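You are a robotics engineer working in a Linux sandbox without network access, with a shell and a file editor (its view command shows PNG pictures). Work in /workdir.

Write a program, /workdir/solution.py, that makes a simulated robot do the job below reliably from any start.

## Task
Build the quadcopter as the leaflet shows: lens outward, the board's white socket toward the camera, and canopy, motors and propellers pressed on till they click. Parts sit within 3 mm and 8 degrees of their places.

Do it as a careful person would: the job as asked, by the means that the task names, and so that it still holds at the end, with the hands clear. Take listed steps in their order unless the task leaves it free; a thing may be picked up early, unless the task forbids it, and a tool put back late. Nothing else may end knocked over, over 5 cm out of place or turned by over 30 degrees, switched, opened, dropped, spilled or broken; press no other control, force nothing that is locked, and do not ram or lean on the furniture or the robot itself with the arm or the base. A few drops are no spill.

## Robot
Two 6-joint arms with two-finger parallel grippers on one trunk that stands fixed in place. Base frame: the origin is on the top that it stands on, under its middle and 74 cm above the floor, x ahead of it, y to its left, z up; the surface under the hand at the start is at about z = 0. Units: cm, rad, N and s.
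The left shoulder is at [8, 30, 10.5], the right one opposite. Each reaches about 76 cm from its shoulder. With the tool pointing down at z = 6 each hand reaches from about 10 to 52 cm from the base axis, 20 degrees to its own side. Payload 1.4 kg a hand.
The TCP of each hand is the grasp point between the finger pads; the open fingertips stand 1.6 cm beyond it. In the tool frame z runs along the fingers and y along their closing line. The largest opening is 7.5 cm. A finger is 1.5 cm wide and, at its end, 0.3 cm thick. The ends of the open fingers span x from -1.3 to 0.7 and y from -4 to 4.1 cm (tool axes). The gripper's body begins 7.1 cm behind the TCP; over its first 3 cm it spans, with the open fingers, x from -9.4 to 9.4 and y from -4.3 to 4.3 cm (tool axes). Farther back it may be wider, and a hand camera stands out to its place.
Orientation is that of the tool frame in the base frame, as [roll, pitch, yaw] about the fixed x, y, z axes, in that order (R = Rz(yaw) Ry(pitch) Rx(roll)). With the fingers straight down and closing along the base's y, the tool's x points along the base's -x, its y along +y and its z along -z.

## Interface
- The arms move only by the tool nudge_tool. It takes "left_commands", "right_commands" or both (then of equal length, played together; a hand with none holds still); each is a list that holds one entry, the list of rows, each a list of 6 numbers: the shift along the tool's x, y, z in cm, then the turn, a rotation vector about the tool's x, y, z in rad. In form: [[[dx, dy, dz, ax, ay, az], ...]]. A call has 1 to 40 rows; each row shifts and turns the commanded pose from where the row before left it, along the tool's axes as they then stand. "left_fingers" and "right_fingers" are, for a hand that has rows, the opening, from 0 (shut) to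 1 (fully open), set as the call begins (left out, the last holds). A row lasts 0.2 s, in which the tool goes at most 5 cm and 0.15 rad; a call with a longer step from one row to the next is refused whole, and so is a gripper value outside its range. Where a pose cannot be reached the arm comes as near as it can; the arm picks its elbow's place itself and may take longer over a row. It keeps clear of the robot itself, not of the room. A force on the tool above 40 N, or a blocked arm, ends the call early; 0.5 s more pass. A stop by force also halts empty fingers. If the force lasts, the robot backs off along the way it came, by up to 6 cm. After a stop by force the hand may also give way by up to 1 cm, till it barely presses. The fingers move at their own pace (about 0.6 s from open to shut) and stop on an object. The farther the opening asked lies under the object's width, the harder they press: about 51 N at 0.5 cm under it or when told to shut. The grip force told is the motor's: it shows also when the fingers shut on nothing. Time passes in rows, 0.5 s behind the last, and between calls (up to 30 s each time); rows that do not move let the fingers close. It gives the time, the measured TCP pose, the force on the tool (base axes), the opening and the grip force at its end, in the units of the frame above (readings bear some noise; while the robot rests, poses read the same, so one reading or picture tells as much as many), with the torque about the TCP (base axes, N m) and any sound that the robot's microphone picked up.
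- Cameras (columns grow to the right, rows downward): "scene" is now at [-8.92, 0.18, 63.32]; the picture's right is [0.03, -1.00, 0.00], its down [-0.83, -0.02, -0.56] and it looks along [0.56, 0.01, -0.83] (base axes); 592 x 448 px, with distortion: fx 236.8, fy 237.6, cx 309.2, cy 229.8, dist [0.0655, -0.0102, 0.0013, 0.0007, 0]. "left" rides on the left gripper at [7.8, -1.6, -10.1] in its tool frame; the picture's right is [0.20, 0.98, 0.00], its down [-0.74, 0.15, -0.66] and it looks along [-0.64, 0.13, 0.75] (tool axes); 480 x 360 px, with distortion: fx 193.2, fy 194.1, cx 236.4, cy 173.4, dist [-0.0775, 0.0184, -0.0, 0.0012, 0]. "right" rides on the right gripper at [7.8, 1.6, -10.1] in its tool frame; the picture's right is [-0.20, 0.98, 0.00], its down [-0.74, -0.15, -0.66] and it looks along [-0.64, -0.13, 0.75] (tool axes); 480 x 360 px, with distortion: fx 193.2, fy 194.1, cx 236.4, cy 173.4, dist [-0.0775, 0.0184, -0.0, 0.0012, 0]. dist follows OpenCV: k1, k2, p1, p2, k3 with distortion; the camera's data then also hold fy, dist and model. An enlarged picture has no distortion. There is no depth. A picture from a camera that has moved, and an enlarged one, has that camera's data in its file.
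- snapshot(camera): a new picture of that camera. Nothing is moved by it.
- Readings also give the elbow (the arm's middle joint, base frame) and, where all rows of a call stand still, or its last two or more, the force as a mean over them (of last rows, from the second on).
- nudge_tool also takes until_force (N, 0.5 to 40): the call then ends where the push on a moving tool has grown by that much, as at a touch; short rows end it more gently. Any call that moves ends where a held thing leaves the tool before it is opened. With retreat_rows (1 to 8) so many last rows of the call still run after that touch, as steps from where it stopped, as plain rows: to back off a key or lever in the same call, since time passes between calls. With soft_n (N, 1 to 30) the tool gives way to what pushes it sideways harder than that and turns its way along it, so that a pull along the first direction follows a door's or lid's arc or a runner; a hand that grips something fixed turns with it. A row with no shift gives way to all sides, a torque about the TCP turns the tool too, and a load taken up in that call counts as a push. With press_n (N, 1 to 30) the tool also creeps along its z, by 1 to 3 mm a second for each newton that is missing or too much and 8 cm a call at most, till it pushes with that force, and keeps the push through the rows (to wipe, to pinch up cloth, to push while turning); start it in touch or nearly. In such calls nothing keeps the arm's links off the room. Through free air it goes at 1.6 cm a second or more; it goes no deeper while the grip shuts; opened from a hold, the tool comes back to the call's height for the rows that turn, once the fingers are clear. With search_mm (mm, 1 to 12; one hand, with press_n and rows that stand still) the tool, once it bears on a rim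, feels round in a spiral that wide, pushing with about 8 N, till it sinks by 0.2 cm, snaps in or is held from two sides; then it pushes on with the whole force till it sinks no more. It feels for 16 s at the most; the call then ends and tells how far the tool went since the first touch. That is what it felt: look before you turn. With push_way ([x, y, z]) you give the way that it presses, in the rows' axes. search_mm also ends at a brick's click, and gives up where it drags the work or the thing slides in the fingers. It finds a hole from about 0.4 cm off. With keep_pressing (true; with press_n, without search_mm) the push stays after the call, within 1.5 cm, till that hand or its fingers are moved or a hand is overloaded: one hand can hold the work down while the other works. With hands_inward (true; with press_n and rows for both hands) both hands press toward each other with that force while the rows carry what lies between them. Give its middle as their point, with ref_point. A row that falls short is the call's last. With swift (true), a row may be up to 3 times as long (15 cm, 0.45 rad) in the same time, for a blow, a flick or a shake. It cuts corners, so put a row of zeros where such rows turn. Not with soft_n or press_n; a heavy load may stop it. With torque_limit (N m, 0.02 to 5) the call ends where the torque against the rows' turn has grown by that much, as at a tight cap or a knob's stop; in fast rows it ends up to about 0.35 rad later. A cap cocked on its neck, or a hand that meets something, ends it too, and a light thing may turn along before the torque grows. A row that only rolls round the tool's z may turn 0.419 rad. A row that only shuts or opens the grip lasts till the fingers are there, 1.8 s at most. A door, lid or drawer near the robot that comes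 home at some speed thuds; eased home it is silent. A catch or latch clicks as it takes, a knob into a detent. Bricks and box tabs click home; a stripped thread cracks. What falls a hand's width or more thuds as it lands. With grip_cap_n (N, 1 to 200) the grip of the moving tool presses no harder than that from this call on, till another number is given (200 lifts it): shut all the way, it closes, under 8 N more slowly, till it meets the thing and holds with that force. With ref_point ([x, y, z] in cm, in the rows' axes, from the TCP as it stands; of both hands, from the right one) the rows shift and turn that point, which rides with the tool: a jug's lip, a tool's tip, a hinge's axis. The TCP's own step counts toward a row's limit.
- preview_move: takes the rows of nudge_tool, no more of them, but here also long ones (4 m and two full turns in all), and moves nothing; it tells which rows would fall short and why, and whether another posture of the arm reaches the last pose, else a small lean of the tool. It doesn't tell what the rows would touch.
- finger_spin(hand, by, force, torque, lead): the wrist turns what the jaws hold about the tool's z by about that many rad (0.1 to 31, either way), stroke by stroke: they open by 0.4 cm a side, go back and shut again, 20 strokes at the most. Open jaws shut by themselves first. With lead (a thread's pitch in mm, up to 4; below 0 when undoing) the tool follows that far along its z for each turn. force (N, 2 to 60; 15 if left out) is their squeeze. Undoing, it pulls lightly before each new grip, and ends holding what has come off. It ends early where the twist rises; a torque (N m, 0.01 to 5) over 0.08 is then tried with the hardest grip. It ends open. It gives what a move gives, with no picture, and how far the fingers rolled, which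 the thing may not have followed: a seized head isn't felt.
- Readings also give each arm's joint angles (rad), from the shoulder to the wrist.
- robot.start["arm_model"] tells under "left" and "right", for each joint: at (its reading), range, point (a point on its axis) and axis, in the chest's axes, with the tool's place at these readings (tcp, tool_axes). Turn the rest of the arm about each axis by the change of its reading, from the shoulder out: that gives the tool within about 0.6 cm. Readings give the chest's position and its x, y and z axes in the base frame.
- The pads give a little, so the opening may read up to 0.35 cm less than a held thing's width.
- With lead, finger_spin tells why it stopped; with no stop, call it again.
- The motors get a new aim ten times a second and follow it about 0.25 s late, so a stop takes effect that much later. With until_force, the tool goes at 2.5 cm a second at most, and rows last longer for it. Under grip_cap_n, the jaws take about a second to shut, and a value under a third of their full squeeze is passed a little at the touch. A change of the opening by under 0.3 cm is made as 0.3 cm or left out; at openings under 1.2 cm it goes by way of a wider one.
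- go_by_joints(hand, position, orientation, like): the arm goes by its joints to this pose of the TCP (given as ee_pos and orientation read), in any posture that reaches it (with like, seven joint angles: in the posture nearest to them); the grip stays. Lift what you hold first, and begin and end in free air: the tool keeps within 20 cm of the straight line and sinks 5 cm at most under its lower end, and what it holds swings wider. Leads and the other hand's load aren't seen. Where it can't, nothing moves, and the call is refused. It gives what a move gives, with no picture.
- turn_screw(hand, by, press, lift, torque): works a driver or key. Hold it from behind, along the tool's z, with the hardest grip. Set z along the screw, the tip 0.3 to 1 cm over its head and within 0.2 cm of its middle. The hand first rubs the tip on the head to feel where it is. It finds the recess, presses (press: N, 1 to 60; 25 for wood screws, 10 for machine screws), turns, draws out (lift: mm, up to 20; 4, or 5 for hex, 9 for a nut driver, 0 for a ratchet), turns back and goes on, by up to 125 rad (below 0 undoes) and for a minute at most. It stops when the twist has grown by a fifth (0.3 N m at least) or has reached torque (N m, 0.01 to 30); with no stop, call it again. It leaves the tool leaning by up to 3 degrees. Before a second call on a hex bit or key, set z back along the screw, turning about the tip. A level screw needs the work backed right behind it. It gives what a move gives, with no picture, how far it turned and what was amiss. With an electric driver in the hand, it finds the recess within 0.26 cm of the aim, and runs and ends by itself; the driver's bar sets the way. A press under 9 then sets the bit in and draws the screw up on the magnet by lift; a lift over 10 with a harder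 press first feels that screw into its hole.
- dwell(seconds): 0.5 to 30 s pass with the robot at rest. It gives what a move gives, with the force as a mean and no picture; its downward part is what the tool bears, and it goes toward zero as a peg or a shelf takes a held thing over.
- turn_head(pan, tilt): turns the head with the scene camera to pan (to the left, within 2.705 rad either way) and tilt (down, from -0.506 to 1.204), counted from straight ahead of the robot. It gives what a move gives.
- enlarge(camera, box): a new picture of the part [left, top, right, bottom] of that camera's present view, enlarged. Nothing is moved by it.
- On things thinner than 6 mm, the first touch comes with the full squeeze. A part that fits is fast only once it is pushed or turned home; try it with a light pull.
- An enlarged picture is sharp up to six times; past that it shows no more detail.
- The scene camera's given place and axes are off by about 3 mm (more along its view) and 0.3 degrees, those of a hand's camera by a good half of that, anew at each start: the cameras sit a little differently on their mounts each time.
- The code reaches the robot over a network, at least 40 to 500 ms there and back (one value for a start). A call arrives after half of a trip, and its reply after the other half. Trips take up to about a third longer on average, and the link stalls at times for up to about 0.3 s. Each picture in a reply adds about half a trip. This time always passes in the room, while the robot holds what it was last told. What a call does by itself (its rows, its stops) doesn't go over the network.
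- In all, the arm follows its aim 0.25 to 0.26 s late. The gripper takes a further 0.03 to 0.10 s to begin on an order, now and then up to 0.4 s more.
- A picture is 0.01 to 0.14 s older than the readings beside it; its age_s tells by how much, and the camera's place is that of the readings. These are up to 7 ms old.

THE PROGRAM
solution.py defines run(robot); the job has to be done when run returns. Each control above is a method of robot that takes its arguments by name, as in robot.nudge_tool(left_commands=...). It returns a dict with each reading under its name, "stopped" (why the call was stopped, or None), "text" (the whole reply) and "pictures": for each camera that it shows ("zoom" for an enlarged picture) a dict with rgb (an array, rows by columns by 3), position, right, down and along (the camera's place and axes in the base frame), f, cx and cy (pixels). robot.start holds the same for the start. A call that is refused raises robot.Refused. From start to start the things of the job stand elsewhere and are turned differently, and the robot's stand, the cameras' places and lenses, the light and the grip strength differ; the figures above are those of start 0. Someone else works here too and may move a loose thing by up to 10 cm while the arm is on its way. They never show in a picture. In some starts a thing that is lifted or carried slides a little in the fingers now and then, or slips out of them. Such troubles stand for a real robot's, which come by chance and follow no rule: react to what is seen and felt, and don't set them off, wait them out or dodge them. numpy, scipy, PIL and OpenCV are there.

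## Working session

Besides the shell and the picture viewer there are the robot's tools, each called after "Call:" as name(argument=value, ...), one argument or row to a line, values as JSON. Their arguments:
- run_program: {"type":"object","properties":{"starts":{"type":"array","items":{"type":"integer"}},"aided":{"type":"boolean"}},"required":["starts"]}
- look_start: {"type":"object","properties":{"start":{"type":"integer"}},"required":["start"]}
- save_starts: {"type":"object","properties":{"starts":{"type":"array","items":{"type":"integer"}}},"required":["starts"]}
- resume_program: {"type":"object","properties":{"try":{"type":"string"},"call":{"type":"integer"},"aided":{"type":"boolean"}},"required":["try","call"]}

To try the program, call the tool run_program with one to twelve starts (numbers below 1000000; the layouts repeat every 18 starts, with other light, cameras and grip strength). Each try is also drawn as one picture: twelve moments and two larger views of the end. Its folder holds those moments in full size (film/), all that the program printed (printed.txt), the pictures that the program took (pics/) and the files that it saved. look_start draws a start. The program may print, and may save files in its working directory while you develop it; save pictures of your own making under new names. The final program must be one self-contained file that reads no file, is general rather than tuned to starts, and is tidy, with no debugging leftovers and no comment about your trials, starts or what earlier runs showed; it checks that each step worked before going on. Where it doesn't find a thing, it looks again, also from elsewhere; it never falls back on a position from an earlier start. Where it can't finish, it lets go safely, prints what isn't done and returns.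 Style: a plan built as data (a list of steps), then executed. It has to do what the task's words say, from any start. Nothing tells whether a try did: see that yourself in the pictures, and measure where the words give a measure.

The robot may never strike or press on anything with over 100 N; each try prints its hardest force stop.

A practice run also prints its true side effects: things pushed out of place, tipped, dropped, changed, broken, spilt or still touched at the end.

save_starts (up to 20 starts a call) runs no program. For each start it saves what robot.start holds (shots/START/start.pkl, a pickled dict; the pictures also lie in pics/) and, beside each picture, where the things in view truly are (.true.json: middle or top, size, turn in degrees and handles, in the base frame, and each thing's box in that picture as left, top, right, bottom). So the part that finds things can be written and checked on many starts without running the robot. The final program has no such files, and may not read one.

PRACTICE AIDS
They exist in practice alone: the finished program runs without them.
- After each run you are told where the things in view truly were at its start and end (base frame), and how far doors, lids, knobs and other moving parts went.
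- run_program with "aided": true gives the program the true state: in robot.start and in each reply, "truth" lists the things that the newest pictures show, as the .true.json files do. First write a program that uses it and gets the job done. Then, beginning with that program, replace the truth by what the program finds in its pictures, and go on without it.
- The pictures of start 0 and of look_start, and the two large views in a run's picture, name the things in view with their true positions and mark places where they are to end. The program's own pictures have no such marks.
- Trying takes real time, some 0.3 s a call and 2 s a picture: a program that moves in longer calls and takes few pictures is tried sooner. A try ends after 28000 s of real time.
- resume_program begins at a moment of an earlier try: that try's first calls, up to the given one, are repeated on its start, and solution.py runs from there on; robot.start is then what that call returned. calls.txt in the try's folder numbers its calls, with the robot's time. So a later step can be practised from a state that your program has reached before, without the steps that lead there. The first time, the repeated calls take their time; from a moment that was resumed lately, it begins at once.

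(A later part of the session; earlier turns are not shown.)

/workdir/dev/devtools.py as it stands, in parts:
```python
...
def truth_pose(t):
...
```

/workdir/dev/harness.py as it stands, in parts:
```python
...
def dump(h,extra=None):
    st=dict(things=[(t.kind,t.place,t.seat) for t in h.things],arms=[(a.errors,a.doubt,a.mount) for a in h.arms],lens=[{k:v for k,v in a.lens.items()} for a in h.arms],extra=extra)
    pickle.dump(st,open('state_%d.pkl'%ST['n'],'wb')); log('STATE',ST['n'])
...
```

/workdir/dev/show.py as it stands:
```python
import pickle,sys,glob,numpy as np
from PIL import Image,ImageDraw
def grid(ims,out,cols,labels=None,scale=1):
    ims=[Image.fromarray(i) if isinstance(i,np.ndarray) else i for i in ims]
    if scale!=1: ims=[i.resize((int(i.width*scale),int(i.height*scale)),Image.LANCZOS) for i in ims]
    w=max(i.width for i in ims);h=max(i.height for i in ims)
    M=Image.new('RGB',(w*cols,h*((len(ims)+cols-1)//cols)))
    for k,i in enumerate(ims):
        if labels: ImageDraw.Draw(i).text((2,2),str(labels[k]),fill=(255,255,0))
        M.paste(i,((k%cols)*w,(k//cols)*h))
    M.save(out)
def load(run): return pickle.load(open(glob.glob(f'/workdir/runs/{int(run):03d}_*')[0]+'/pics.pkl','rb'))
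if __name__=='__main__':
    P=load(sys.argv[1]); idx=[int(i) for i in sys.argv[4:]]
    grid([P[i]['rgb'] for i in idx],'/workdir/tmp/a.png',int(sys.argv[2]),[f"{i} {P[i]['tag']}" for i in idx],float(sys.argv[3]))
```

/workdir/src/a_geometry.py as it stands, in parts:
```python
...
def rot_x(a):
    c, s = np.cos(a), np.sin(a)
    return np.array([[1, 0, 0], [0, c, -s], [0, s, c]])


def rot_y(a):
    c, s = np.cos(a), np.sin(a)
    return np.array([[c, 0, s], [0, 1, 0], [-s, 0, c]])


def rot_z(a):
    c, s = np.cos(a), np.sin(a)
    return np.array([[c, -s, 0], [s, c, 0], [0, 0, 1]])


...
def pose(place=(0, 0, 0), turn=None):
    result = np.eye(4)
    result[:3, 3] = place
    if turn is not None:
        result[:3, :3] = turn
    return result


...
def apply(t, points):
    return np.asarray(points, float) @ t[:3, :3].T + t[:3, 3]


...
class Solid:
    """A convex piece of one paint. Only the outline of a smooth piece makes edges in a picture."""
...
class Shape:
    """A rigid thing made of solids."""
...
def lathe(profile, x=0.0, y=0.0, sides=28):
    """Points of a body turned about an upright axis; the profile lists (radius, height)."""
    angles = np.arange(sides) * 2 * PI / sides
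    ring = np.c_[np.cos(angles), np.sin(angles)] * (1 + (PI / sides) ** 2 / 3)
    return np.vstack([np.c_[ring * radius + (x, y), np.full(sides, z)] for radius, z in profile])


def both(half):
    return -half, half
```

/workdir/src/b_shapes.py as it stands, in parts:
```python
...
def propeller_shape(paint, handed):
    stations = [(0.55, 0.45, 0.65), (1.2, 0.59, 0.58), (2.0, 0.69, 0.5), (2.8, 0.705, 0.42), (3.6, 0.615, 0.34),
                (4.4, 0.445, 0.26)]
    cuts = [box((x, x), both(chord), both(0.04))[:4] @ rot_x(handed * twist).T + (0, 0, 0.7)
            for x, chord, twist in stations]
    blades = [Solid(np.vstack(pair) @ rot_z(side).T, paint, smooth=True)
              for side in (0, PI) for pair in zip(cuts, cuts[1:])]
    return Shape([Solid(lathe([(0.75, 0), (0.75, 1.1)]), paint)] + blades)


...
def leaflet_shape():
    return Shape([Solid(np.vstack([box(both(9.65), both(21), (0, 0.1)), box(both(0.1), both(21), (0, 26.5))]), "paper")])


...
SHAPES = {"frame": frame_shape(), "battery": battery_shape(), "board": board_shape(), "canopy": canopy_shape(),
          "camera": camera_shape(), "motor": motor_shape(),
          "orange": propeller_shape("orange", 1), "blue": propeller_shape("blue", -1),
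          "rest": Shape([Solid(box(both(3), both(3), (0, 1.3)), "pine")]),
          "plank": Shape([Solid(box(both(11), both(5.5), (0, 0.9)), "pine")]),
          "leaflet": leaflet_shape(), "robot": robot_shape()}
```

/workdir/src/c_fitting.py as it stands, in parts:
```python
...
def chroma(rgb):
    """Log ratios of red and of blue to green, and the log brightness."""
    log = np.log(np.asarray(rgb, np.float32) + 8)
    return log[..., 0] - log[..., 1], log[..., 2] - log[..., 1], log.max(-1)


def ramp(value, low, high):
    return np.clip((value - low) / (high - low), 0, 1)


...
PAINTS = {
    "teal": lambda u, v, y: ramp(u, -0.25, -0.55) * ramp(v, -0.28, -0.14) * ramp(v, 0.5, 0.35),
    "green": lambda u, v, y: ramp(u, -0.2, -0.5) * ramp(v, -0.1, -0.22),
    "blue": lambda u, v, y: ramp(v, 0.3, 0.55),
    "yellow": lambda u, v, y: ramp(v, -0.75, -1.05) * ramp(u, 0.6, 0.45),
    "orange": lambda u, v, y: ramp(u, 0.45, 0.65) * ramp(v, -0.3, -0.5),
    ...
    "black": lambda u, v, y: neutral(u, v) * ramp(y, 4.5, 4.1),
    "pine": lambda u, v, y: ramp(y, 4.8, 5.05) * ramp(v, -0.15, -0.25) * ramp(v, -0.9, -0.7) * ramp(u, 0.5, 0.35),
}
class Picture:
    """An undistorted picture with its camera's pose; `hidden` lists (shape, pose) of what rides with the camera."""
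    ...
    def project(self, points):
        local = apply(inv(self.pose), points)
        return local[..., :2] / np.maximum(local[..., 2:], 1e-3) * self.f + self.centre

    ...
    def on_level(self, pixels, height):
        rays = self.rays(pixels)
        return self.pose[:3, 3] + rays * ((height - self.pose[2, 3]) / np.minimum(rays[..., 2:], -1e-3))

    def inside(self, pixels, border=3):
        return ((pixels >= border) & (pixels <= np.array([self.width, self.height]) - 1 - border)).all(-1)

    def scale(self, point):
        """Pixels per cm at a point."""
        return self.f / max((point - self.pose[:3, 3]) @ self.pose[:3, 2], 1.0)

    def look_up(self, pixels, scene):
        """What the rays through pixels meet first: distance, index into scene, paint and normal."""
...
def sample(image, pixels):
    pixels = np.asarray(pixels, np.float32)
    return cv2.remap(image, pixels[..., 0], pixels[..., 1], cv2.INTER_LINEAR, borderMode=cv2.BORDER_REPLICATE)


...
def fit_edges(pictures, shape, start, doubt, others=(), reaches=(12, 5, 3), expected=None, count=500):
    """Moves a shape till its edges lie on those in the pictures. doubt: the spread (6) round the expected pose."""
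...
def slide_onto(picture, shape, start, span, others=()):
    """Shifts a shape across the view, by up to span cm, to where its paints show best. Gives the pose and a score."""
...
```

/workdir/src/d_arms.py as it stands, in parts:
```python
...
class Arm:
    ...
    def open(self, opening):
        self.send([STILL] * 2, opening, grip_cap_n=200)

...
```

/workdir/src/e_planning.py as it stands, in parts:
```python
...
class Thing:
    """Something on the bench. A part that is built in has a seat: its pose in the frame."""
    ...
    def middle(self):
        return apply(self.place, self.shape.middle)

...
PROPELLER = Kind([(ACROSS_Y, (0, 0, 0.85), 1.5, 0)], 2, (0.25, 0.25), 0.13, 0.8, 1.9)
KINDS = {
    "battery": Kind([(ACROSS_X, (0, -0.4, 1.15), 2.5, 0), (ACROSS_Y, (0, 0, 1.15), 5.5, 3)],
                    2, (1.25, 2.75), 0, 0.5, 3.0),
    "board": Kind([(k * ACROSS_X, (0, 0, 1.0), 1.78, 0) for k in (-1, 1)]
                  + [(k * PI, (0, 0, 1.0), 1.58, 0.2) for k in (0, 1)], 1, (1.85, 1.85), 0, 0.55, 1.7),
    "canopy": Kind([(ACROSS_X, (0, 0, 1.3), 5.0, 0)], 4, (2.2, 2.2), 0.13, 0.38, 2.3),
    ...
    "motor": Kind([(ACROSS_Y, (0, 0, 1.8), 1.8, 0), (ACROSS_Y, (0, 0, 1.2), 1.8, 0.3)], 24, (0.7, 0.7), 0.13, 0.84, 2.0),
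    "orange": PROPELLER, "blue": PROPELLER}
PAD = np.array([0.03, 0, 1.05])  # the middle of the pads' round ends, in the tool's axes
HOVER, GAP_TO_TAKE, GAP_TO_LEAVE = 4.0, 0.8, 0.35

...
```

Call:
run_program(
  starts=[32,33,34,35],
  aided=true,
)

```text
start 32: the program ran to its end; ended at 6 s after 17 calls; force stops 0; side effects: none; picture: runs/021_start32/film.png
truly, at the start (base frame, cm): quadcopter frame middle [36.7, -7.7, 2.0], turned -102.0 degrees; flight battery middle [11.6, -8.7, 0.8], turned -58.0 degrees; flight board middle [38.5, 9.8, 1.9], turned -80.0 degrees; flight camera middle [10.8, 16.4, 1.2], turned 64.0 degrees; quadcopter motor middle [45.2, 14.7, 0.9], turned -110.0 degrees; quadcopter motor middle [22.5, -1.6, 0.9], turned -114.0 degrees; quadcopter motor middle [16.0, 5.2, 0.9], turned 73.0 degrees; quadcopter motor middle [20.7, -6.6, 0.9], turned -101.0 degrees; orange propeller middle [47.6, -45.6, 0.6], turned -16.0 degrees; blue propeller middle [21.1, -33.2, 0.6], turned -68.0 degrees; orange propeller middle [43.9, -36.0, 0.6], turned 58.0 degrees; blue propeller middle [16.9, -20.3, 0.6], turned 42.0 degrees; white canopy middle [45.0, -23.9, 1.3], turned -73.0 degrees; propeller board middle [34.8, -34.5, 0.8], turned -90.0 degrees; board rest middle [38.5, 9.8, 0.7], turned -80.0 degrees; quadcopter leaflet middle [62.0, -7.2, 13.3], turned -89.0 degrees
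truly, at the end (base frame, cm): quadcopter frame middle [36.7, -7.7, 2.0], turned -102.0 degrees; flight battery middle [11.6, -8.7, 0.8], turned -58.0 degrees; flight board middle [38.5, 9.8, 1.9], turned -80.0 degrees; flight camera middle [10.8, 16.4, 1.2], turned 64.0 degrees; quadcopter motor middle [45.2, 14.7, 0.9], turned -110.0 degrees; quadcopter motor middle [22.5, -1.6, 0.9], turned -114.0 degrees; quadcopter motor middle [16.0, 5.2, 0.9], turned 73.0 degrees; quadcopter motor middle [20.7, -6.6, 0.9], turned -101.0 degrees; orange propeller middle [47.6, -45.6, 0.6], turned -16.0 degrees; blue propeller middle [21.1, -33.2, 0.6], turned -68.0 degrees; orange propeller middle [43.9, -36.0, 0.6], turned 58.0 degrees; blue propeller middle [16.9, -20.3, 0.6], turned 42.0 degrees; white canopy middle [45.0, -23.9, 1.3], turned -73.0 degrees; propeller board middle [34.8, -34.5, 0.8], turned -90.0 degrees; board rest middle [38.5, 9.8, 0.7], turned -80.0 degrees; scrap tray middle [18.8, 56.5, 1.1], turned -90.0 degrees
[4 3] 17.16158151626587

start 33: the program ran to its end; ended at 6 s after 17 calls; force stops 0; side effects: none; picture: runs/021_start33/film.png
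truly, at the start (base frame, cm): quadcopter frame middle [38.7, 7.7, 2.0], turned 81.0 degrees; flight battery middle [36.9, 35.3, 0.8], turned 96.0 degrees; flight board middle [39.7, 25.6, 1.9], turned -116.0 degrees; flight camera middle [22.2, 1.0, 1.2], turned -150.0 degrees; quadcopter motor middle [47.9, 37.2, 0.9], turned 30.0 degrees; quadcopter motor middle [14.8, 29.5, 0.9], turned 35.0 degrees; quadcopter motor middle [27.6, 11.8, 0.9], turned 98.0 degrees; quadcopter motor middle [12.9, 12.3, 0.9], turned -164.0 degrees; orange propeller middle [21.1, 16.0, 0.6], turned 104.0 degrees; blue propeller middle [26.3, -9.6, 0.6], turned 0.0 degrees; orange propeller middle [22.1, -30.2, 0.6], turned -6.0 degrees; blue propeller middle [15.5, 5.3, 0.6], turned 0.0 degrees; white canopy middle [51.7, -19.3, 1.3], turned 131.0 degrees; board rest middle [39.7, 25.6, 0.7], turned -116.0 degrees; propeller board middle [34.8, -14.5, 0.8], turned -90.0 degrees; quadcopter leaflet middle [60.3, 11.1, 13.3], turned -89.0 degrees
truly, at the end (base frame, cm): quadcopter frame middle [38.7, 7.7, 2.0], turned 81.0 degrees; flight battery middle [36.9, 35.3, 0.8], turned 96.0 degrees; flight board middle [39.7, 25.6, 1.9], turned -116.0 degrees; flight camera middle [22.2, 1.0, 1.2], turned -150.0 degrees; quadcopter motor middle [47.9, 37.2, 0.9], turned 30.0 degrees; quadcopter motor middle [14.8, 29.5, 0.9], turned 35.0 degrees; quadcopter motor middle [27.6, 11.8, 0.9], turned 98.0 degrees; quadcopter motor middle [12.9, 12.3, 0.9], turned -164.0 degrees; orange propeller middle [21.1, 16.0, 0.6], turned 104.0 degrees; blue propeller middle [26.3, -9.6, 0.6], turned 0.0 degrees; orange propeller middle [22.1, -30.2, 0.6], turned -6.0 degrees; blue propeller middle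 [15.5, 5.3, 0.6], turned 0.0 degrees; white canopy middle [51.7, -19.3, 1.3], turned 131.0 degrees; board rest middle [39.7, 25.6, 0.7], turned -116.0 degrees; propeller board middle [34.8, -14.5, 0.8], turned -90.0 degrees
[4 3] 18.92776584625244

start 34: the program ran to its end; ended at 6 s after 17 calls; force stops 0; side effects: none; picture: runs/021_start34/film.png
truly, at the start (base frame, cm): quadcopter frame middle [17.5, 4.9, 2.0], turned -170.0 degrees; flight battery middle [44.1, 3.3, 0.8], turned -7.0 degrees; flight board middle [32.0, 20.3, 1.9], turned -88.0 degrees; flight camera middle [46.2, 20.9, 1.2], turned -28.0 degrees; quadcopter motor middle [18.5, 21.4, 0.9], turned -83.0 degrees; quadcopter motor middle [13.9, 22.4, 0.9], turned 47.0 degrees; quadcopter motor middle [43.6, 26.8, 0.9], turned 119.0 degrees; quadcopter motor middle [32.6, -1.5, 0.9], turned 14.0 degrees; orange propeller middle [44.5, -21.4, 0.6], turned 122.0 degrees; blue propeller middle [19.4, -15.6, 0.6], turned 23.0 degrees; orange propeller middle [24.3, -36.5, 0.6], turned 35.0 degrees; blue propeller middle [47.5, -36.3, 0.6], turned 54.0 degrees; white canopy middle [39.8, -5.7, 1.3], turned 74.0 degrees; propeller board middle [34.8, -24.5, 0.8], turned -90.0 degrees; board rest middle [32.0, 20.3, 0.7], turned -88.0 degrees; quadcopter leaflet middle [60.2, 4.1, 13.3], turned -92.0 degrees
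truly, at the end (base frame, cm): quadcopter frame middle [17.5, 4.9, 2.0], turned -170.0 degrees; flight battery middle [44.1, 3.3, 0.8], turned -7.0 degrees; flight board middle [32.0, 20.3, 1.9], turned -88.0 degrees; flight camera middle [46.2, 20.9, 1.2], turned -28.0 degrees; quadcopter motor middle [18.5, 21.4, 0.9], turned -83.0 degrees; quadcopter motor middle [13.9, 22.4, 0.9], turned 47.0 degrees; quadcopter motor middle [43.6, 26.8, 0.9], turned 119.0 degrees; quadcopter motor middle [32.6, -1.5, 0.9], turned 14.0 degrees; orange propeller middle [44.5, -21.4, 0.6], turned 122.0 degrees; blue propeller middle [19.4, -15.6, 0.6], turned 23.0 degrees; orange propeller middle [24.3, -36.5, 0.6], turned 35.0 degrees; blue propeller middle [47.5, -36.3, 0.6], turned 54.0 degrees; white canopy middle [39.8, -5.7, 1.3], turned 74.0 degrees; propeller board middle [34.8, -24.5, 0.8], turned -90.0 degrees; board rest middle [32.0, 20.3, 0.7], turned -88.0 degrees
[4 3] 19.291796922683716

start 35: the program ran to its end; ended at 7 s after 17 calls; force stops 0; side effects: none; picture: runs/021_start35/film.png
truly, at the start (base frame, cm): quadcopter frame middle [30.3, 10.0, 2.0], turned -90.0 degrees; flight battery middle [34.4, 22.2, 0.8], turned -79.0 degrees; flight board middle [37.4, 31.7, 1.9], turned -77.0 degrees; flight camera middle [44.0, 24.6, 1.2], turned 45.0 degrees; quadcopter motor middle [20.2, -0.6, 0.9], turned -74.0 degrees; quadcopter motor middle [24.7, 22.7, 0.9], turned -41.0 degrees; quadcopter motor middle [46.1, 7.8, 0.9], turned 178.0 degrees; quadcopter motor middle [33.1, 41.4, 0.9], turned 164.0 degrees; orange propeller middle [36.8, -4.0, 1.3], turned -68.0 degrees; blue propeller middle [38.7, -24.9, 1.5], turned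 111.0 degrees; orange propeller middle [11.8, -15.8, 0.6], turned -1.0 degrees; blue propeller middle [17.7, -7.1, 0.6], turned -23.0 degrees; white canopy middle [46.0, -11.1, 1.3], turned -31.0 degrees; board rest middle [37.4, 31.7, 0.7], turned -77.0 degrees; propeller board middle [35.1, -15.6, 0.8], turned -91.0 degrees; quadcopter leaflet middle [62.0, 9.2, 13.3], turned -89.0 degrees
truly, at the end (base frame, cm): quadcopter frame middle [30.3, 10.0, 2.0], turned -90.0 degrees; flight battery middle [34.4, 22.2, 0.8], turned -79.0 degrees; flight board middle [37.4, 31.7, 1.9], turned -77.0 degrees; flight camera middle [44.0, 24.6, 1.2], turned 45.0 degrees; quadcopter motor middle [20.2, -0.6, 0.9], turned -74.0 degrees; quadcopter motor middle [24.7, 22.7, 0.9], turned -41.0 degrees; quadcopter motor middle [46.1, 7.8, 0.9], turned 178.0 degrees; quadcopter motor middle [33.1, 41.4, 0.9], turned 164.0 degrees; orange propeller middle [36.8, -4.0, 1.3], turned -68.0 degrees; blue propeller middle [38.7, -24.9, 1.5], turned 111.0 degrees; orange propeller middle [11.8, -15.8, 0.6], turned -1.0 degrees; blue propeller middle [17.7, -7.1, 0.6], turned -23.0 degrees; white canopy middle [46.0, -11.1, 1.3], turned -31.0 degrees; board rest middle [37.4, 31.7, 0.7], turned -77.0 degrees; propeller board middle [35.1, -15.6, 0.8], turned -91.0 degrees
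[4 3] 19.57743549346924
```

```bash
cd /workdir && cat > src/f_survey.py <<'EOF'
# ---------------------------------------------------------------- looking over the bench

def stitched(tiles):
    """One picture from enlarged ones of a camera that stood still."""
    f = tiles[0]["f"]
    first = np.min([-np.array([t["cx"], t["cy"]]) * f / t["f"] for t in tiles], 0)
    last = np.max([(np.array(t["rgb"].shape[1::-1]) - (t["cx"], t["cy"])) * f / t["f"] for t in tiles], 0)
    width, height = (last - first).astype(int)
    rgb = np.zeros((height, width, 3), np.uint8)
    for t in tiles:
        shift = -(np.array([t["cx"], t["cy"]]) - 0.5) * f / t["f"] - first - 0.5
        cv2.warpAffine(np.asarray(t["rgb"], np.uint8), np.c_[np.eye(2) * f / t["f"], shift], (width, height), rgb,
                       cv2.INTER_LINEAR, cv2.BORDER_TRANSPARENT)
    return dict(tiles[0], rgb=rgb, cx=-first[0], cy=-first[1])
EOF
cat > tmp/s2.py <<'EOF'
import sys; sys.path.insert(0,'/workdir/dev')
from devtools import *
F=sorted(glob.glob('runs/*/survey.pkl'))
ims=[];labs=[]
for f in F:
    d=pickle.load(open(f,'rb')); s=int(f.split('start')[1].split('/')[0])
    m=stitched(d['tiles']); pickle.dump(dict(m=m,truth=d['truth'],left_tool=d['left_tool'],right_tool=d['right_tool']),open(f'tmp/mos{s}.pkl','wb'))
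    p=Picture(m)
    odd=[t for t in d['truth'] if 'propeller' in t['name'] and 'board' not in t['name'] and (t['tilt']>0 or t['centre'][2]>0.7)]
    print(s,len(d['truth']),[(t['name'][:4],t['tilt'],t['centre'][2]) for t in odd],[(t['name'],t['tilt']) for t in d['truth'] if 'propeller' not in t['name'] and 'motor' not in t['name'] and t['tilt']>0])
    for t in odd:
        x,y=p.project(np.array(t['centre'])).astype(int); im=np.pad(m['rgb'],((100,100),(100,100),(0,0)))[y+20:y+180,x:x+200]; ims.append(np.clip(im*1.3,0,255).astype('u1')); labs.append(f"{s} tilt {t['tilt']} z {t['centre'][2]}")
grid(ims,'tmp/a.png',4,labs,1.9)
EOF
python3 tmp/s2.py
```

```text
18 15 [('blue', 0, 1.5)] []
19 15 [('blue', 0, 1.5)] []
20 15 [('blue', 4, 1.5)] []
21 15 [('oran', 0, 1.5), ('blue', 0, 1.5)] []
22 16 [('oran', 90, 0.8)] []
23 15 [('oran', 1, 1.5)] []
24 15 [] []
25 15 [('oran', 0, 1.5)] []
26 15 [] []
27 15 [('blue', 0, 1.5)] []
28 16 [] []
29 15 [] []
30 15 [('oran', 0, 1.5)] []
31 15 [('oran', 0, 1.5), ('blue', 7, 0.6)] []
32 16 [] []
33 15 [('blue', 6, 0.6)] []
34 15 [] []
35 15 [('oran', 18, 1.3), ('blue', 0, 1.5)] []
```

View /workdir/tmp/a.png

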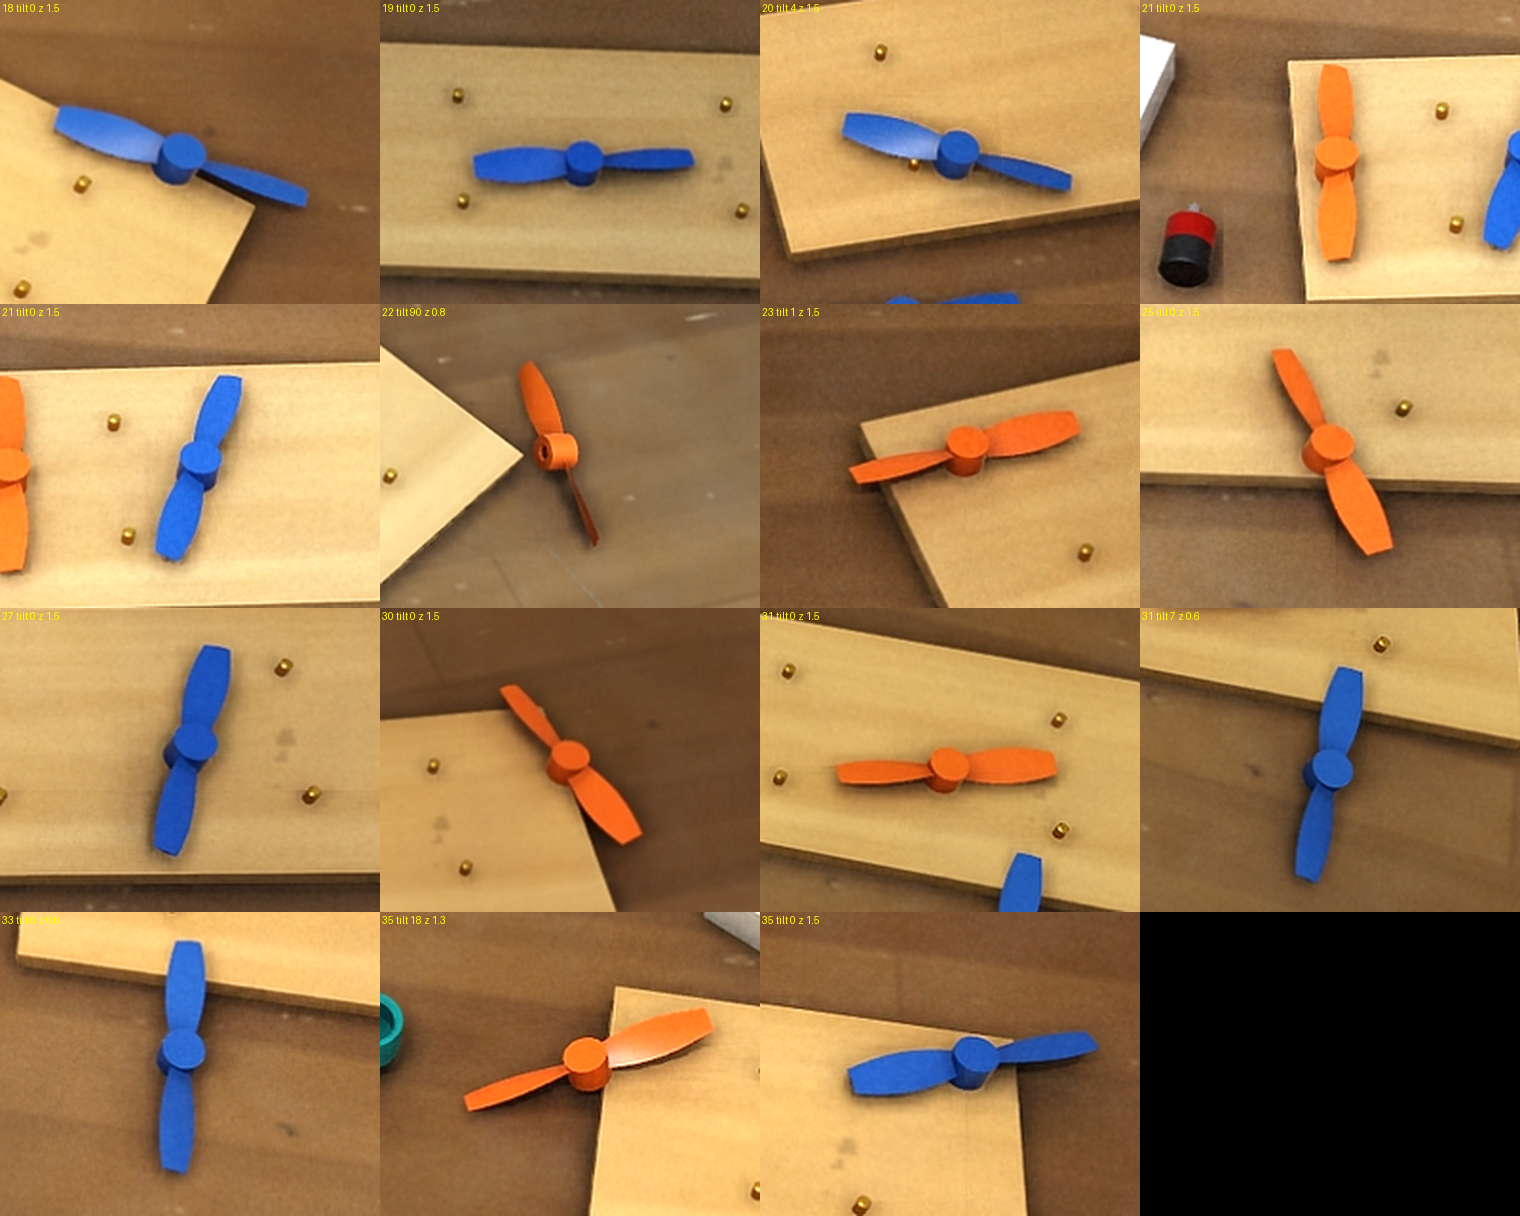

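```bash
cd /workdir && cat > tmp/s3.py <<'EOF'
import sys; sys.path.insert(0,'/workdir/dev')
from devtools import *
ims=[]
for s in (22,27,30,35):
    d=pickle.load(open(f'tmp/mos{s}.pkl','rb')); ims.append(d['m']['rgb'])
grid(ims,'tmp/a.png',2,None,0.42)
# colours
for s in range(18,36):
    d=pickle.load(open(f'tmp/mos{s}.pkl','rb')); p=Picture(d['m']); out=[]
    for t in d['truth']:
        k,T=truth_pose(t)
        if k in('canopy','camera','plank'):
            sh=SHAPES[k]; T,_=slide_onto(p,sh,T,1.0)
            pt={'canopy':(0,0,2.47),'camera':(0,0,2.4),'plank':(8,0,.9)}[k]; x,y=p.project(apply(T,pt)).astype(int); c=np.median(p.rgb[y-4:y+5,x-4:x+5].reshape(-1,3),0); out.append((k,c))
    g=np.stack(np.meshgrid(np.arange(10,45.),np.arange(-40,40.),[0]),-1).reshape(-1,3); c=sample(p.smooth,p.project(g)[None])[0]; u,v,y=chroma(c)
    print(s,' '.join('%s %.2f %.2f %.2f |'%(k[:3],*chroma(c)) for k,c in sorted(out,key=lambda x:x[0])),'table u',np.percentile(u,[10,50]).round(2),'v',np.percentile(v,[50,88]).round(2),'y',np.percentile(y,[50,80]).round(2))
EOF
python3 tmp/s3.py
```

```text
18 cam -0.01 -0.02 5.08 | can -0.03 -0.04 5.42 | pla 0.17 -0.44 5.31 | table u [0.1 0.3] v [-0.45 -0.36] y [4.9  4.99]
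19 cam -0.10 0.09 5.04 | can -0.06 0.01 5.30 | pla 0.19 -0.40 5.02 | table u [0.04 0.24] v [-0.33 -0.25] y [4.55 4.7 ]
20 cam 0.00 -0.01 4.98 | can 0.02 -0.08 5.29 | pla 0.24 -0.48 5.17 | table u [0.08 0.32] v [-0.45 -0.32] y [4.71 4.85]
21 cam -0.04 0.05 5.03 | can -0.03 0.01 5.45 | pla 0.14 -0.34 5.31 | table u [0.11 0.26] v [-0.34 -0.26] y [4.88 4.98]
22 cam -0.09 0.07 5.24 | can -0.05 0.00 5.42 | pla 0.13 -0.35 5.29 | table u [-0.04  0.2 ] v [-0.33 -0.22] y [4.87 5.02]
23 cam -0.02 0.01 4.91 | can 0.00 -0.05 5.34 | pla 0.26 -0.49 5.04 | table u [0.11 0.3 ] v [-0.41 -0.33] y [4.66 4.8 ]
24 cam 0.03 0.00 5.01 | can 0.04 -0.06 5.38 | pla 0.27 -0.47 5.19 | table u [0.1  0.34] v [-0.43 -0.31] y [4.79 4.93]
25 cam -0.06 0.06 5.12 | can -0.04 0.00 5.44 | pla 0.18 -0.39 5.18 | table u [0.02 0.25] v [-0.36 -0.23] y [4.79 4.93]
26 cam -0.04 0.04 5.12 | can -0.02 -0.02 5.41 | pla 0.20 -0.43 5.22 | table u [0.17 0.27] v [-0.38 -0.32] y [4.83 4.94]
27 cam -0.04 0.04 4.88 | can -0.02 -0.01 5.37 | pla 0.21 -0.44 5.12 | table u [0.   0.29] v [-0.38 -0.04] y [4.63 4.76]
28 cam -0.03 0.01 5.08 | can -0.01 -0.04 5.40 | pla 0.18 -0.43 5.27 | table u [0.06 0.27] v [-0.41 -0.34] y [4.87 5.  ]
29 cam -0.05 0.04 4.99 | can -0.03 -0.01 5.31 | pla 0.19 -0.41 5.14 | table u [0.01 0.28] v [-0.39 -0.24] y [4.63 4.76]
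30 cam -0.01 -0.01 4.94 | can 0.02 -0.07 5.29 | pla 0.25 -0.50 5.13 | table u [0.09 0.32] v [-0.45 -0.35] y [4.7  4.83]
31 cam -0.02 -0.04 4.89 | can -0.02 -0.10 5.28 | pla 0.20 -0.50 5.16 | table u [0.11 0.3 ] v [-0.47 -0.4 ] y [4.64 4.78]
32 cam -0.02 0.06 4.97 | can -0.01 -0.00 5.36 | pla 0.20 -0.40 5.20 | table u [0.06 0.28] v [-0.36 -0.28] y [4.78 4.91]
33 cam 0.01 -0.02 5.05 | can 0.00 -0.06 5.41 | pla 0.23 -0.48 5.30 | table u [0.12 0.32] v [-0.46 -0.38] y [4.84 4.97]
34 cam -0.03 0.05 5.09 | can -0.01 -0.02 5.42 | pla 0.21 -0.42 5.23 | table u [0.03 0.28] v [-0.37 -0.26] y [4.84 4.98]
35 cam 0.01 -0.03 4.92 | can -0.01 -0.06 5.43 | pla 0.23 -0.50 5.28 | table u [0.09 0.31] v [-0.45 -0.36] y [4.79 4.92]
```

View /workdir/tmp/a.png

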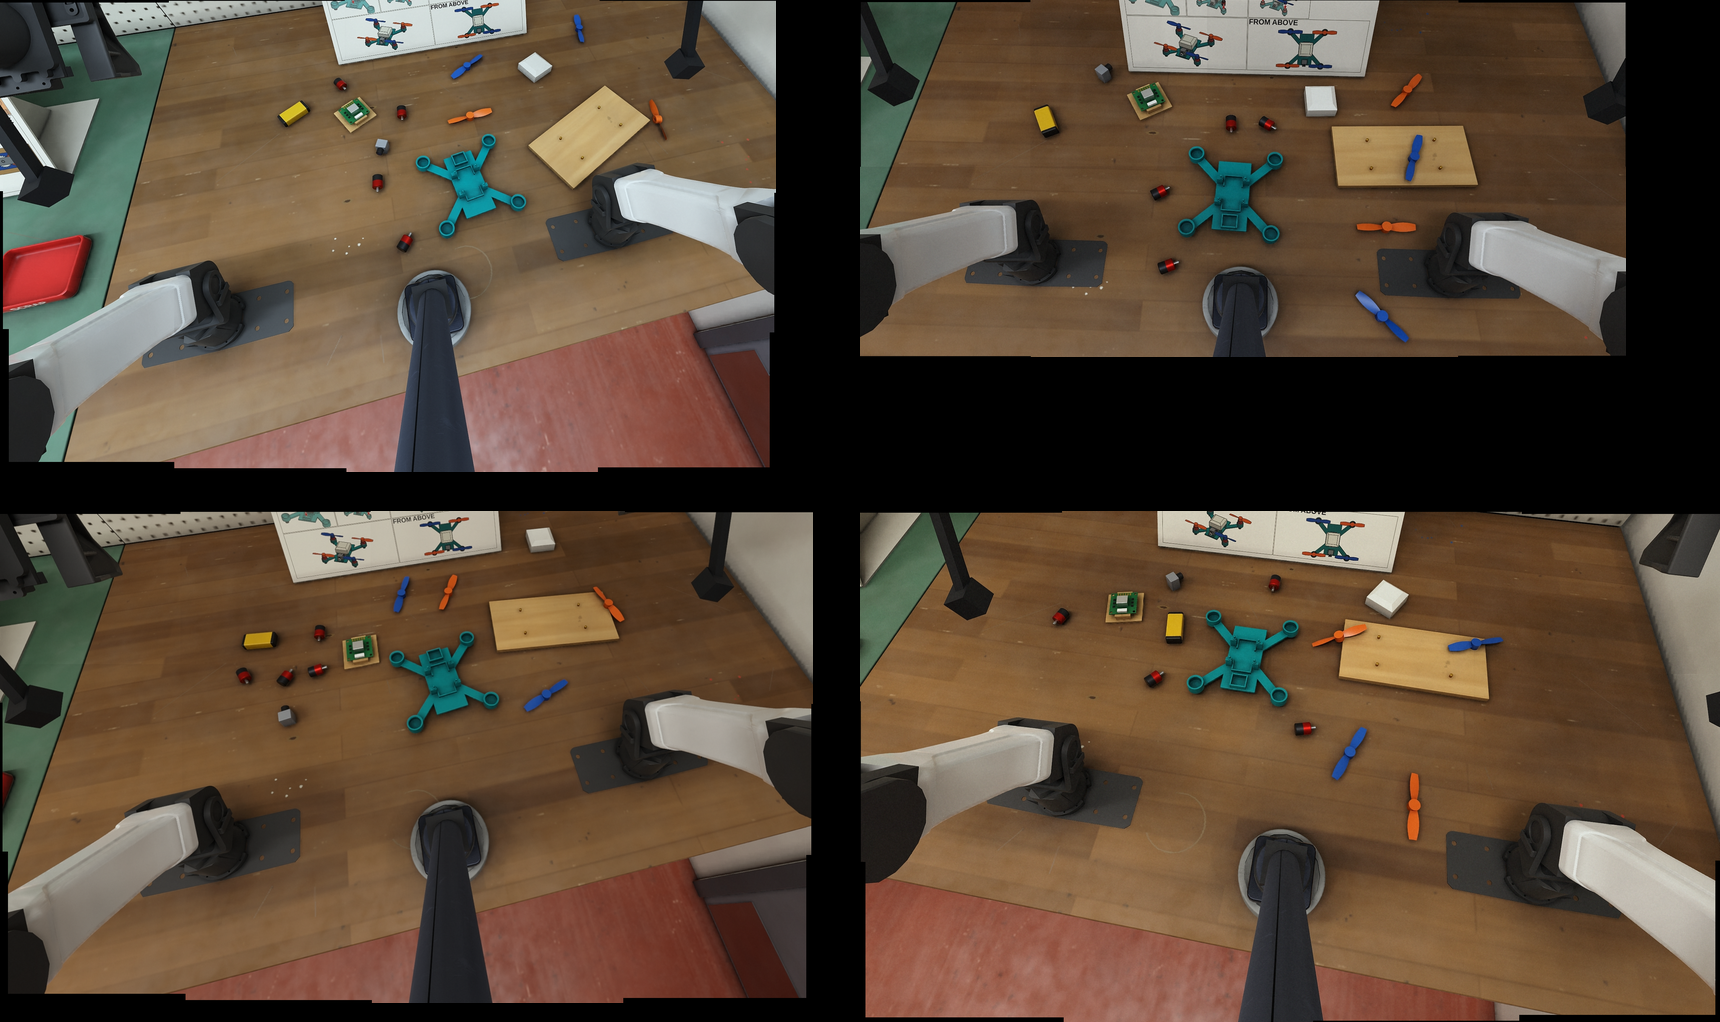

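```bash
cd /workdir && cat > src/f_survey.py <<'EOF'
# ---------------------------------------------------------------- recognising things in a picture

# The paint that gives a kind away, its least area in cm2, and the ways it can lie with the yaw after which each repeats.
Looks = namedtuple("Looks", "paint area attitudes")
FLAT, ON_SIDE, ON_END, OVER = np.eye(3), rot_y(PI / 2), rot_x(PI / 2), rot_x(PI)
PROPELLER_WAYS = [(FLAT, PI), (ON_END, 2 * PI), (OVER, PI)]
LOOKS = {
    "frame": Looks("teal", 12, [(FLAT, 2 * PI)]),
    "plank": Looks("pine", 40, [(FLAT, PI)]),
    "rest": Looks("pine", 3, [(FLAT, PI / 2)]),
    "battery": Looks("yellow", 2, [(FLAT, PI), (ON_SIDE, PI), (ON_END, PI)]),
    "board": Looks("green", 2, [(FLAT, 2 * PI)]),
    "canopy": Looks("white", 5, [(FLAT, PI / 2), (ON_END, 2 * PI), (OVER, PI / 2)]),
    "camera": Looks("grey", 1.5, [(FLAT, 2 * PI), (ON_SIDE, 2 * PI), (ON_SIDE.T, 2 * PI), (ON_END.T, 2 * PI), (OVER, 2 * PI)]),
    "motor": Looks("red", 0.5, [(FLAT, 0), (ON_SIDE, 2 * PI)]),
    "orange": Looks("orange", 1.5, PROPELLER_WAYS), "blue": Looks("blue", 1.5, PROPELLER_WAYS)}
SUPPORTS = {"plank": 0.9, "rest": 1.3}
Sighting = namedtuple("Sighting", "score pose")


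def stitched(tiles):
    """One picture from enlarged ones of a camera that stood still."""
    f = tiles[0]["f"]
    first = np.min([-np.array([t["cx"], t["cy"]]) * f / t["f"] for t in tiles], 0)
    last = np.max([(np.array(t["rgb"].shape[1::-1]) - (t["cx"], t["cy"])) * f / t["f"] for t in tiles], 0)
    width, height = (last - first).astype(int)
    rgb = np.zeros((height, width, 3), np.uint8)
    for t in tiles:
        shift = -(np.array([t["cx"], t["cy"]]) - 0.5) * f / t["f"] - first - 0.5
        cv2.warpAffine(np.asarray(t["rgb"], np.uint8), np.c_[np.eye(2) * f / t["f"], shift], (width, height), rgb,
                       cv2.INTER_LINEAR, cv2.BORDER_TRANSPARENT)
    return dict(tiles[0], rgb=rgb, cx=-first[0], cy=-first[1])


def mesh(xs, ys):
    return np.stack(np.meshgrid(xs, ys), -1)


def from_above(picture, image, xs, ys):
    """An image laid flat on the bench, with a row for each of ys."""
    return sample(image, picture.project(np.dstack([mesh(xs, ys), np.zeros((len(ys), len(xs)))])))


def balanced(data):
    """A picture whose brightness and colour cast are set by the wood of the bench."""
    picture = Picture(data)
    wood = from_above(picture, picture.rgb, np.arange(10.0, 45), np.arange(-40.0, 40)).reshape(-1, 3)
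    gain = np.array([114, 84, 54]) / np.maximum(np.median(wood, axis=0), 1)
    return Picture(data, gain.mean() * np.clip(gain / gain.mean(), 0.88, 1.12))


def leaflet_in(picture):
    """Finds the leaflet by the straight white edge that it stands on."""
    xs, ys = np.arange(25, 75, 0.25), np.arange(-60, 60, 0.25)
    white = from_above(picture, picture.paint("white"), xs, ys)
    edge = np.roll(cv2.blur(white, (6, 1)), -6, 1) - np.roll(cv2.blur(white, (6, 1)), 6, 1)
    length = cv2.blur(edge, (1, 168))
    scores = length - 0.5 * np.maximum(*(np.roll(cv2.blur(edge, (1, 16)), shift, 0) for shift in both(94)))
    row, column = np.unravel_index(scores.argmax(), scores.shape)
    if length[row, column] < 0.35:
        return None
    start = pose((xs[column] + 9.65, ys[row], 0))
    return fit_edges([picture], SHAPES["leaflet"], start, np.array([1, 2, 0.01, 0.001, 0.001, 0.05]), (), (14, 7, 4)).pose


def floor_at(point, things):
    """The height of what lies under a point."""
    heights = [SUPPORTS[t.kind] for t in things if t.kind in SUPPORTS
               and (np.abs(apply(inv(t.place), point)[:2]) < t.shape.corners[:, :2].max(0) - 0.2).all()]
    return max(heights, default=0.0)


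def laid(shape, turn, x, y, floor=0.0):
    """The pose of a shape that lies on a floor with its middle over x, y."""
    corners = (shape.corners - shape.middle) @ turn.T
    return pose((x, y, floor - corners[:, 2].min()), turn) @ pose(-shape.middle)


class Patch:
    """The part of a picture round a pixel, to try there how well a kind of thing explains its colours."""

    def __init__(self, picture, kind, pixel, span, known, riders=()):
        self.picture, self.kind, self.shape, self.known, self.riders = picture, kind, SHAPES[kind], known, riders
        self.pixel, scale = pixel, picture.scale(picture.on_level(pixel, self.shape.middle[2]))
        self.pitch = max(self.shape.radius * scale / 36, 1.0)
        self.play, self.rim = int(span * scale / self.pitch) + 1, 2 * int(0.4 * scale / self.pitch) + 3
        half = int(1.25 * self.shape.radius * scale / self.pitch) + self.rim + self.play
        self.grid = pixel + self.pitch * mesh(*[np.arange(-half, half + 1)] * 2)
        covers = [t.body for t in known if t.kind not in SUPPORTS] + picture.hidden
        taken = picture.look_up(self.grid.reshape(-1, 2), covers)[1].reshape(self.grid.shape[:2]) >= 0
        self.free = np.float32(picture.inside(self.grid) & ~taken & (sample(picture.rgb, self.grid).max(-1) > 0))
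        self.maps = {}

    def paint(self, name):
        if name not in self.maps:
            self.maps[name] = sample(self.picture.paint(name), self.grid)
        return self.maps[name]

    def place(self, turn, pixel):
        level = laid(self.shape, turn, 0, 0)
        height = apply(level, self.shape.middle)[2]
        floor = floor_at(self.picture.on_level(pixel, height + 0.9), self.known) * (self.kind in KINDS)
        return pose((*self.picture.on_level(pixel, height + floor)[:2], floor)) @ level

    def rate(self, place):
        """The area that a pose explains, less what speaks against it, at the best shift; that shift; and its own area."""
        window = self.grid[self.play:-self.play, self.play:-self.play]
        offset = self.picture.project(apply(place, self.shape.middle)) - self.pixel
        bodies = [(self.shape, place)] + [(shape, place @ seat) for shape, seat in self.riders]
        paints = self.picture.look_up(window.reshape(-1, 2) + offset, bodies)[2].reshape(window.shape[:2])
        covered = np.float32(paints != "")
        ring = cv2.dilate(covered, np.ones((self.rim, self.rim), np.uint8)) - covered
        scores = -cv2.matchTemplate(self.paint(LOOKS[self.kind].paint) * self.free, ring, cv2.TM_CCORR)
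        for name in set(np.unique(paints)) & set(PAINTS):
            scores += cv2.matchTemplate((2 * self.paint(name) - 1) * self.free, np.float32(paints == name), cv2.TM_CCORR)
        row, column = np.unravel_index(scores.argmax(), scores.shape)
        return scores.max(), self.pixel + self.pitch * (np.array([column, row]) - self.play), covered.sum()

    def guesses(self):
        """(score, area, pose) for the yaws and attitudes that explain more than their neighbours do."""
        found = []
        for attitude, period in LOOKS[self.kind].attitudes:
            yaws = np.arange(0, period - 0.01, PI / (24 if self.shape.radius > 4 else 12)) if period else [0]
            rated = [self.rate(self.place(rot_z(yaw) @ attitude, self.pixel)) for yaw in yaws]
            found += [(score, area, self.place(rot_z(yaws[k]) @ attitude, pixel)) for k, (score, pixel, area) in enumerate(rated)
                      if score >= max(rated[k - 1][0], rated[(k + 1) % len(rated)][0])]
        return sorted(found, key=lambda guess: -guess[0])

    def best(self):
        guesses = self.guesses()
        if guesses[0][0] < 0.2 * guesses[0][1]:
            return None
        area, slant = guesses[0][1], 0.15 if self.kind in PROPELLERS else 0.005
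        doubt = np.array([1, 1, 0.1 if self.kind in PROPELLERS else 0.02, slant, slant, 0.2])
        reach = max(round(0.4 * self.picture.scale(guesses[0][2][:3, 3])), 4)
        sightings = []
        for score, _, start in guesses[:6]:
            if score > 0.5 * guesses[0][0]:
                others = [t.body for t in self.known if t.kind != "fence"] + [(s, start @ seat) for s, seat in self.riders]
                fit = fit_edges([self.picture], self.shape, start, doubt, others, (reach, max(reach // 2, 3), 3))
                sightings.append(Sighting(0.5 * (self.rate(fit.pose)[0] / area + fit.match), fit.pose))
                log('guess', self.kind, score / area, self.rate(fit.pose)[0] / area, fit.match, fit.pose)
        return max(sightings, key=lambda sighting: sighting.score)


def blobs(picture, kind, known):
    """The middles of the patches of a kind's paint on the bench that are about its size, the largest first."""
    looks, shape = LOOKS[kind], SHAPES[kind]
    mask = np.uint8(picture.paint(looks.paint, 1.5) > 0.6)
    _, _, stats, centres = cv2.connectedComponentsWithStats(mask)
    found = []
    for count, centre in zip(stats[1:, cv2.CC_STAT_AREA], centres[1:]):
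        point = picture.on_level(centre, shape.middle[2])
        area = count / picture.scale(point) ** 2
        if looks.area < area < 12 * shape.radius ** 2 and -8 < point[0] < 70 and abs(point[1]) < 65:
            found.append((area, centre))
    return [centre for _, centre in sorted(found, key=lambda blob: -blob[0])]


def sightings_of(picture, kind, count, known, riders=()):
    """Up to count things of a kind in a picture, other than the known ones."""
    span, found = 0.35 * SHAPES[kind].radius + 0.8, []
    for pixel in blobs(picture, kind, known):
        while True:
            patch = Patch(picture, kind, pixel, span, known + [Thing(kind, s.pose) for s in found], riders)
            unexplained = (patch.paint(LOOKS[kind].paint) * patch.free).sum() * patch.pitch ** 2
            if unexplained < LOOKS[kind].area * picture.scale(picture.on_level(pixel, 0)) ** 2:
                break
            sighting = patch.best()
            if not sighting or sighting.score < 0.4:
                break
            found.append(sighting)
            if count == 1:
                break
    return sorted(found, key=lambda sighting: -sighting.score)[:count]
EOF
python3 - <<'EOF'
def sub(path,a,b,n=1):
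    s=open(path).read(); assert a in s,(path,a); open(path,'w').write(s.replace(a,b,n))
sub('/workdir/src/e_planning.py','''    "orange": PROPELLER, "blue": PROPELLER}
''','''    "orange": PROPELLER, "blue": PROPELLER}
PROPELLERS = ("orange", "blue")
''')
sub('/workdir/src/b_shapes.py','(0, 26.5))]), "paper")])','(0, 26.5))]), "white")])')
sub('/workdir/src/b_shapes.py','return Shape([Solid(lathe([(0.75, 0), (0.75, 1.1)]), paint)] + blades)','return Shape([Solid(lathe([(0.75, 0), (0.75, 1.1)]), paint), Solid(lathe([(0.3, -0.002), (0.3, 0.1)], sides=16), "hollow")] + blades)')
sub('/workdir/src/c_fitting.py','''"pine": lambda u, v, y: ramp(y, 4.8, 5.05) * ramp(v, -0.15, -0.25) * ramp(v, -0.9, -0.7) * ramp(u, 0.5, 0.35),''','''"pine": lambda u, v, y: ramp(y - u - v, 5.1, 5.3) * ramp(v, -0.15, -0.3) * ramp(v, -0.9, -0.7) * ramp(u, 0.5, 0.35),''')
EOF
cat > tmp/s4.py <<'EOF'
import sys; sys.path.insert(0,'/workdir/dev')
from devtools import *
ims=[]
for s in map(int,sys.argv[1:]):
    d=pickle.load(open(f'tmp/mos{s}.pkl','rb')); p=balanced(d['m'])
    ims.append((np.dstack([p.paint('pine'),p.paint('grey'),p.paint('white')])*255).astype('u1'))
    ims.append(np.clip(sum(p.paint(k)[...,None]*np.array(c) for k,c in dict(teal=(0,200,200),green=(0,255,0),blue=(0,0,255),yellow=(255,255,0),orange=(255,128,0),red=(255,0,0)).items()),0,255).astype('u1'))
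grid(ims,'tmp/a.png',2,None,0.4)
EOF
python3 tmp/s4.py 22 27
```

```text
(no output)
```

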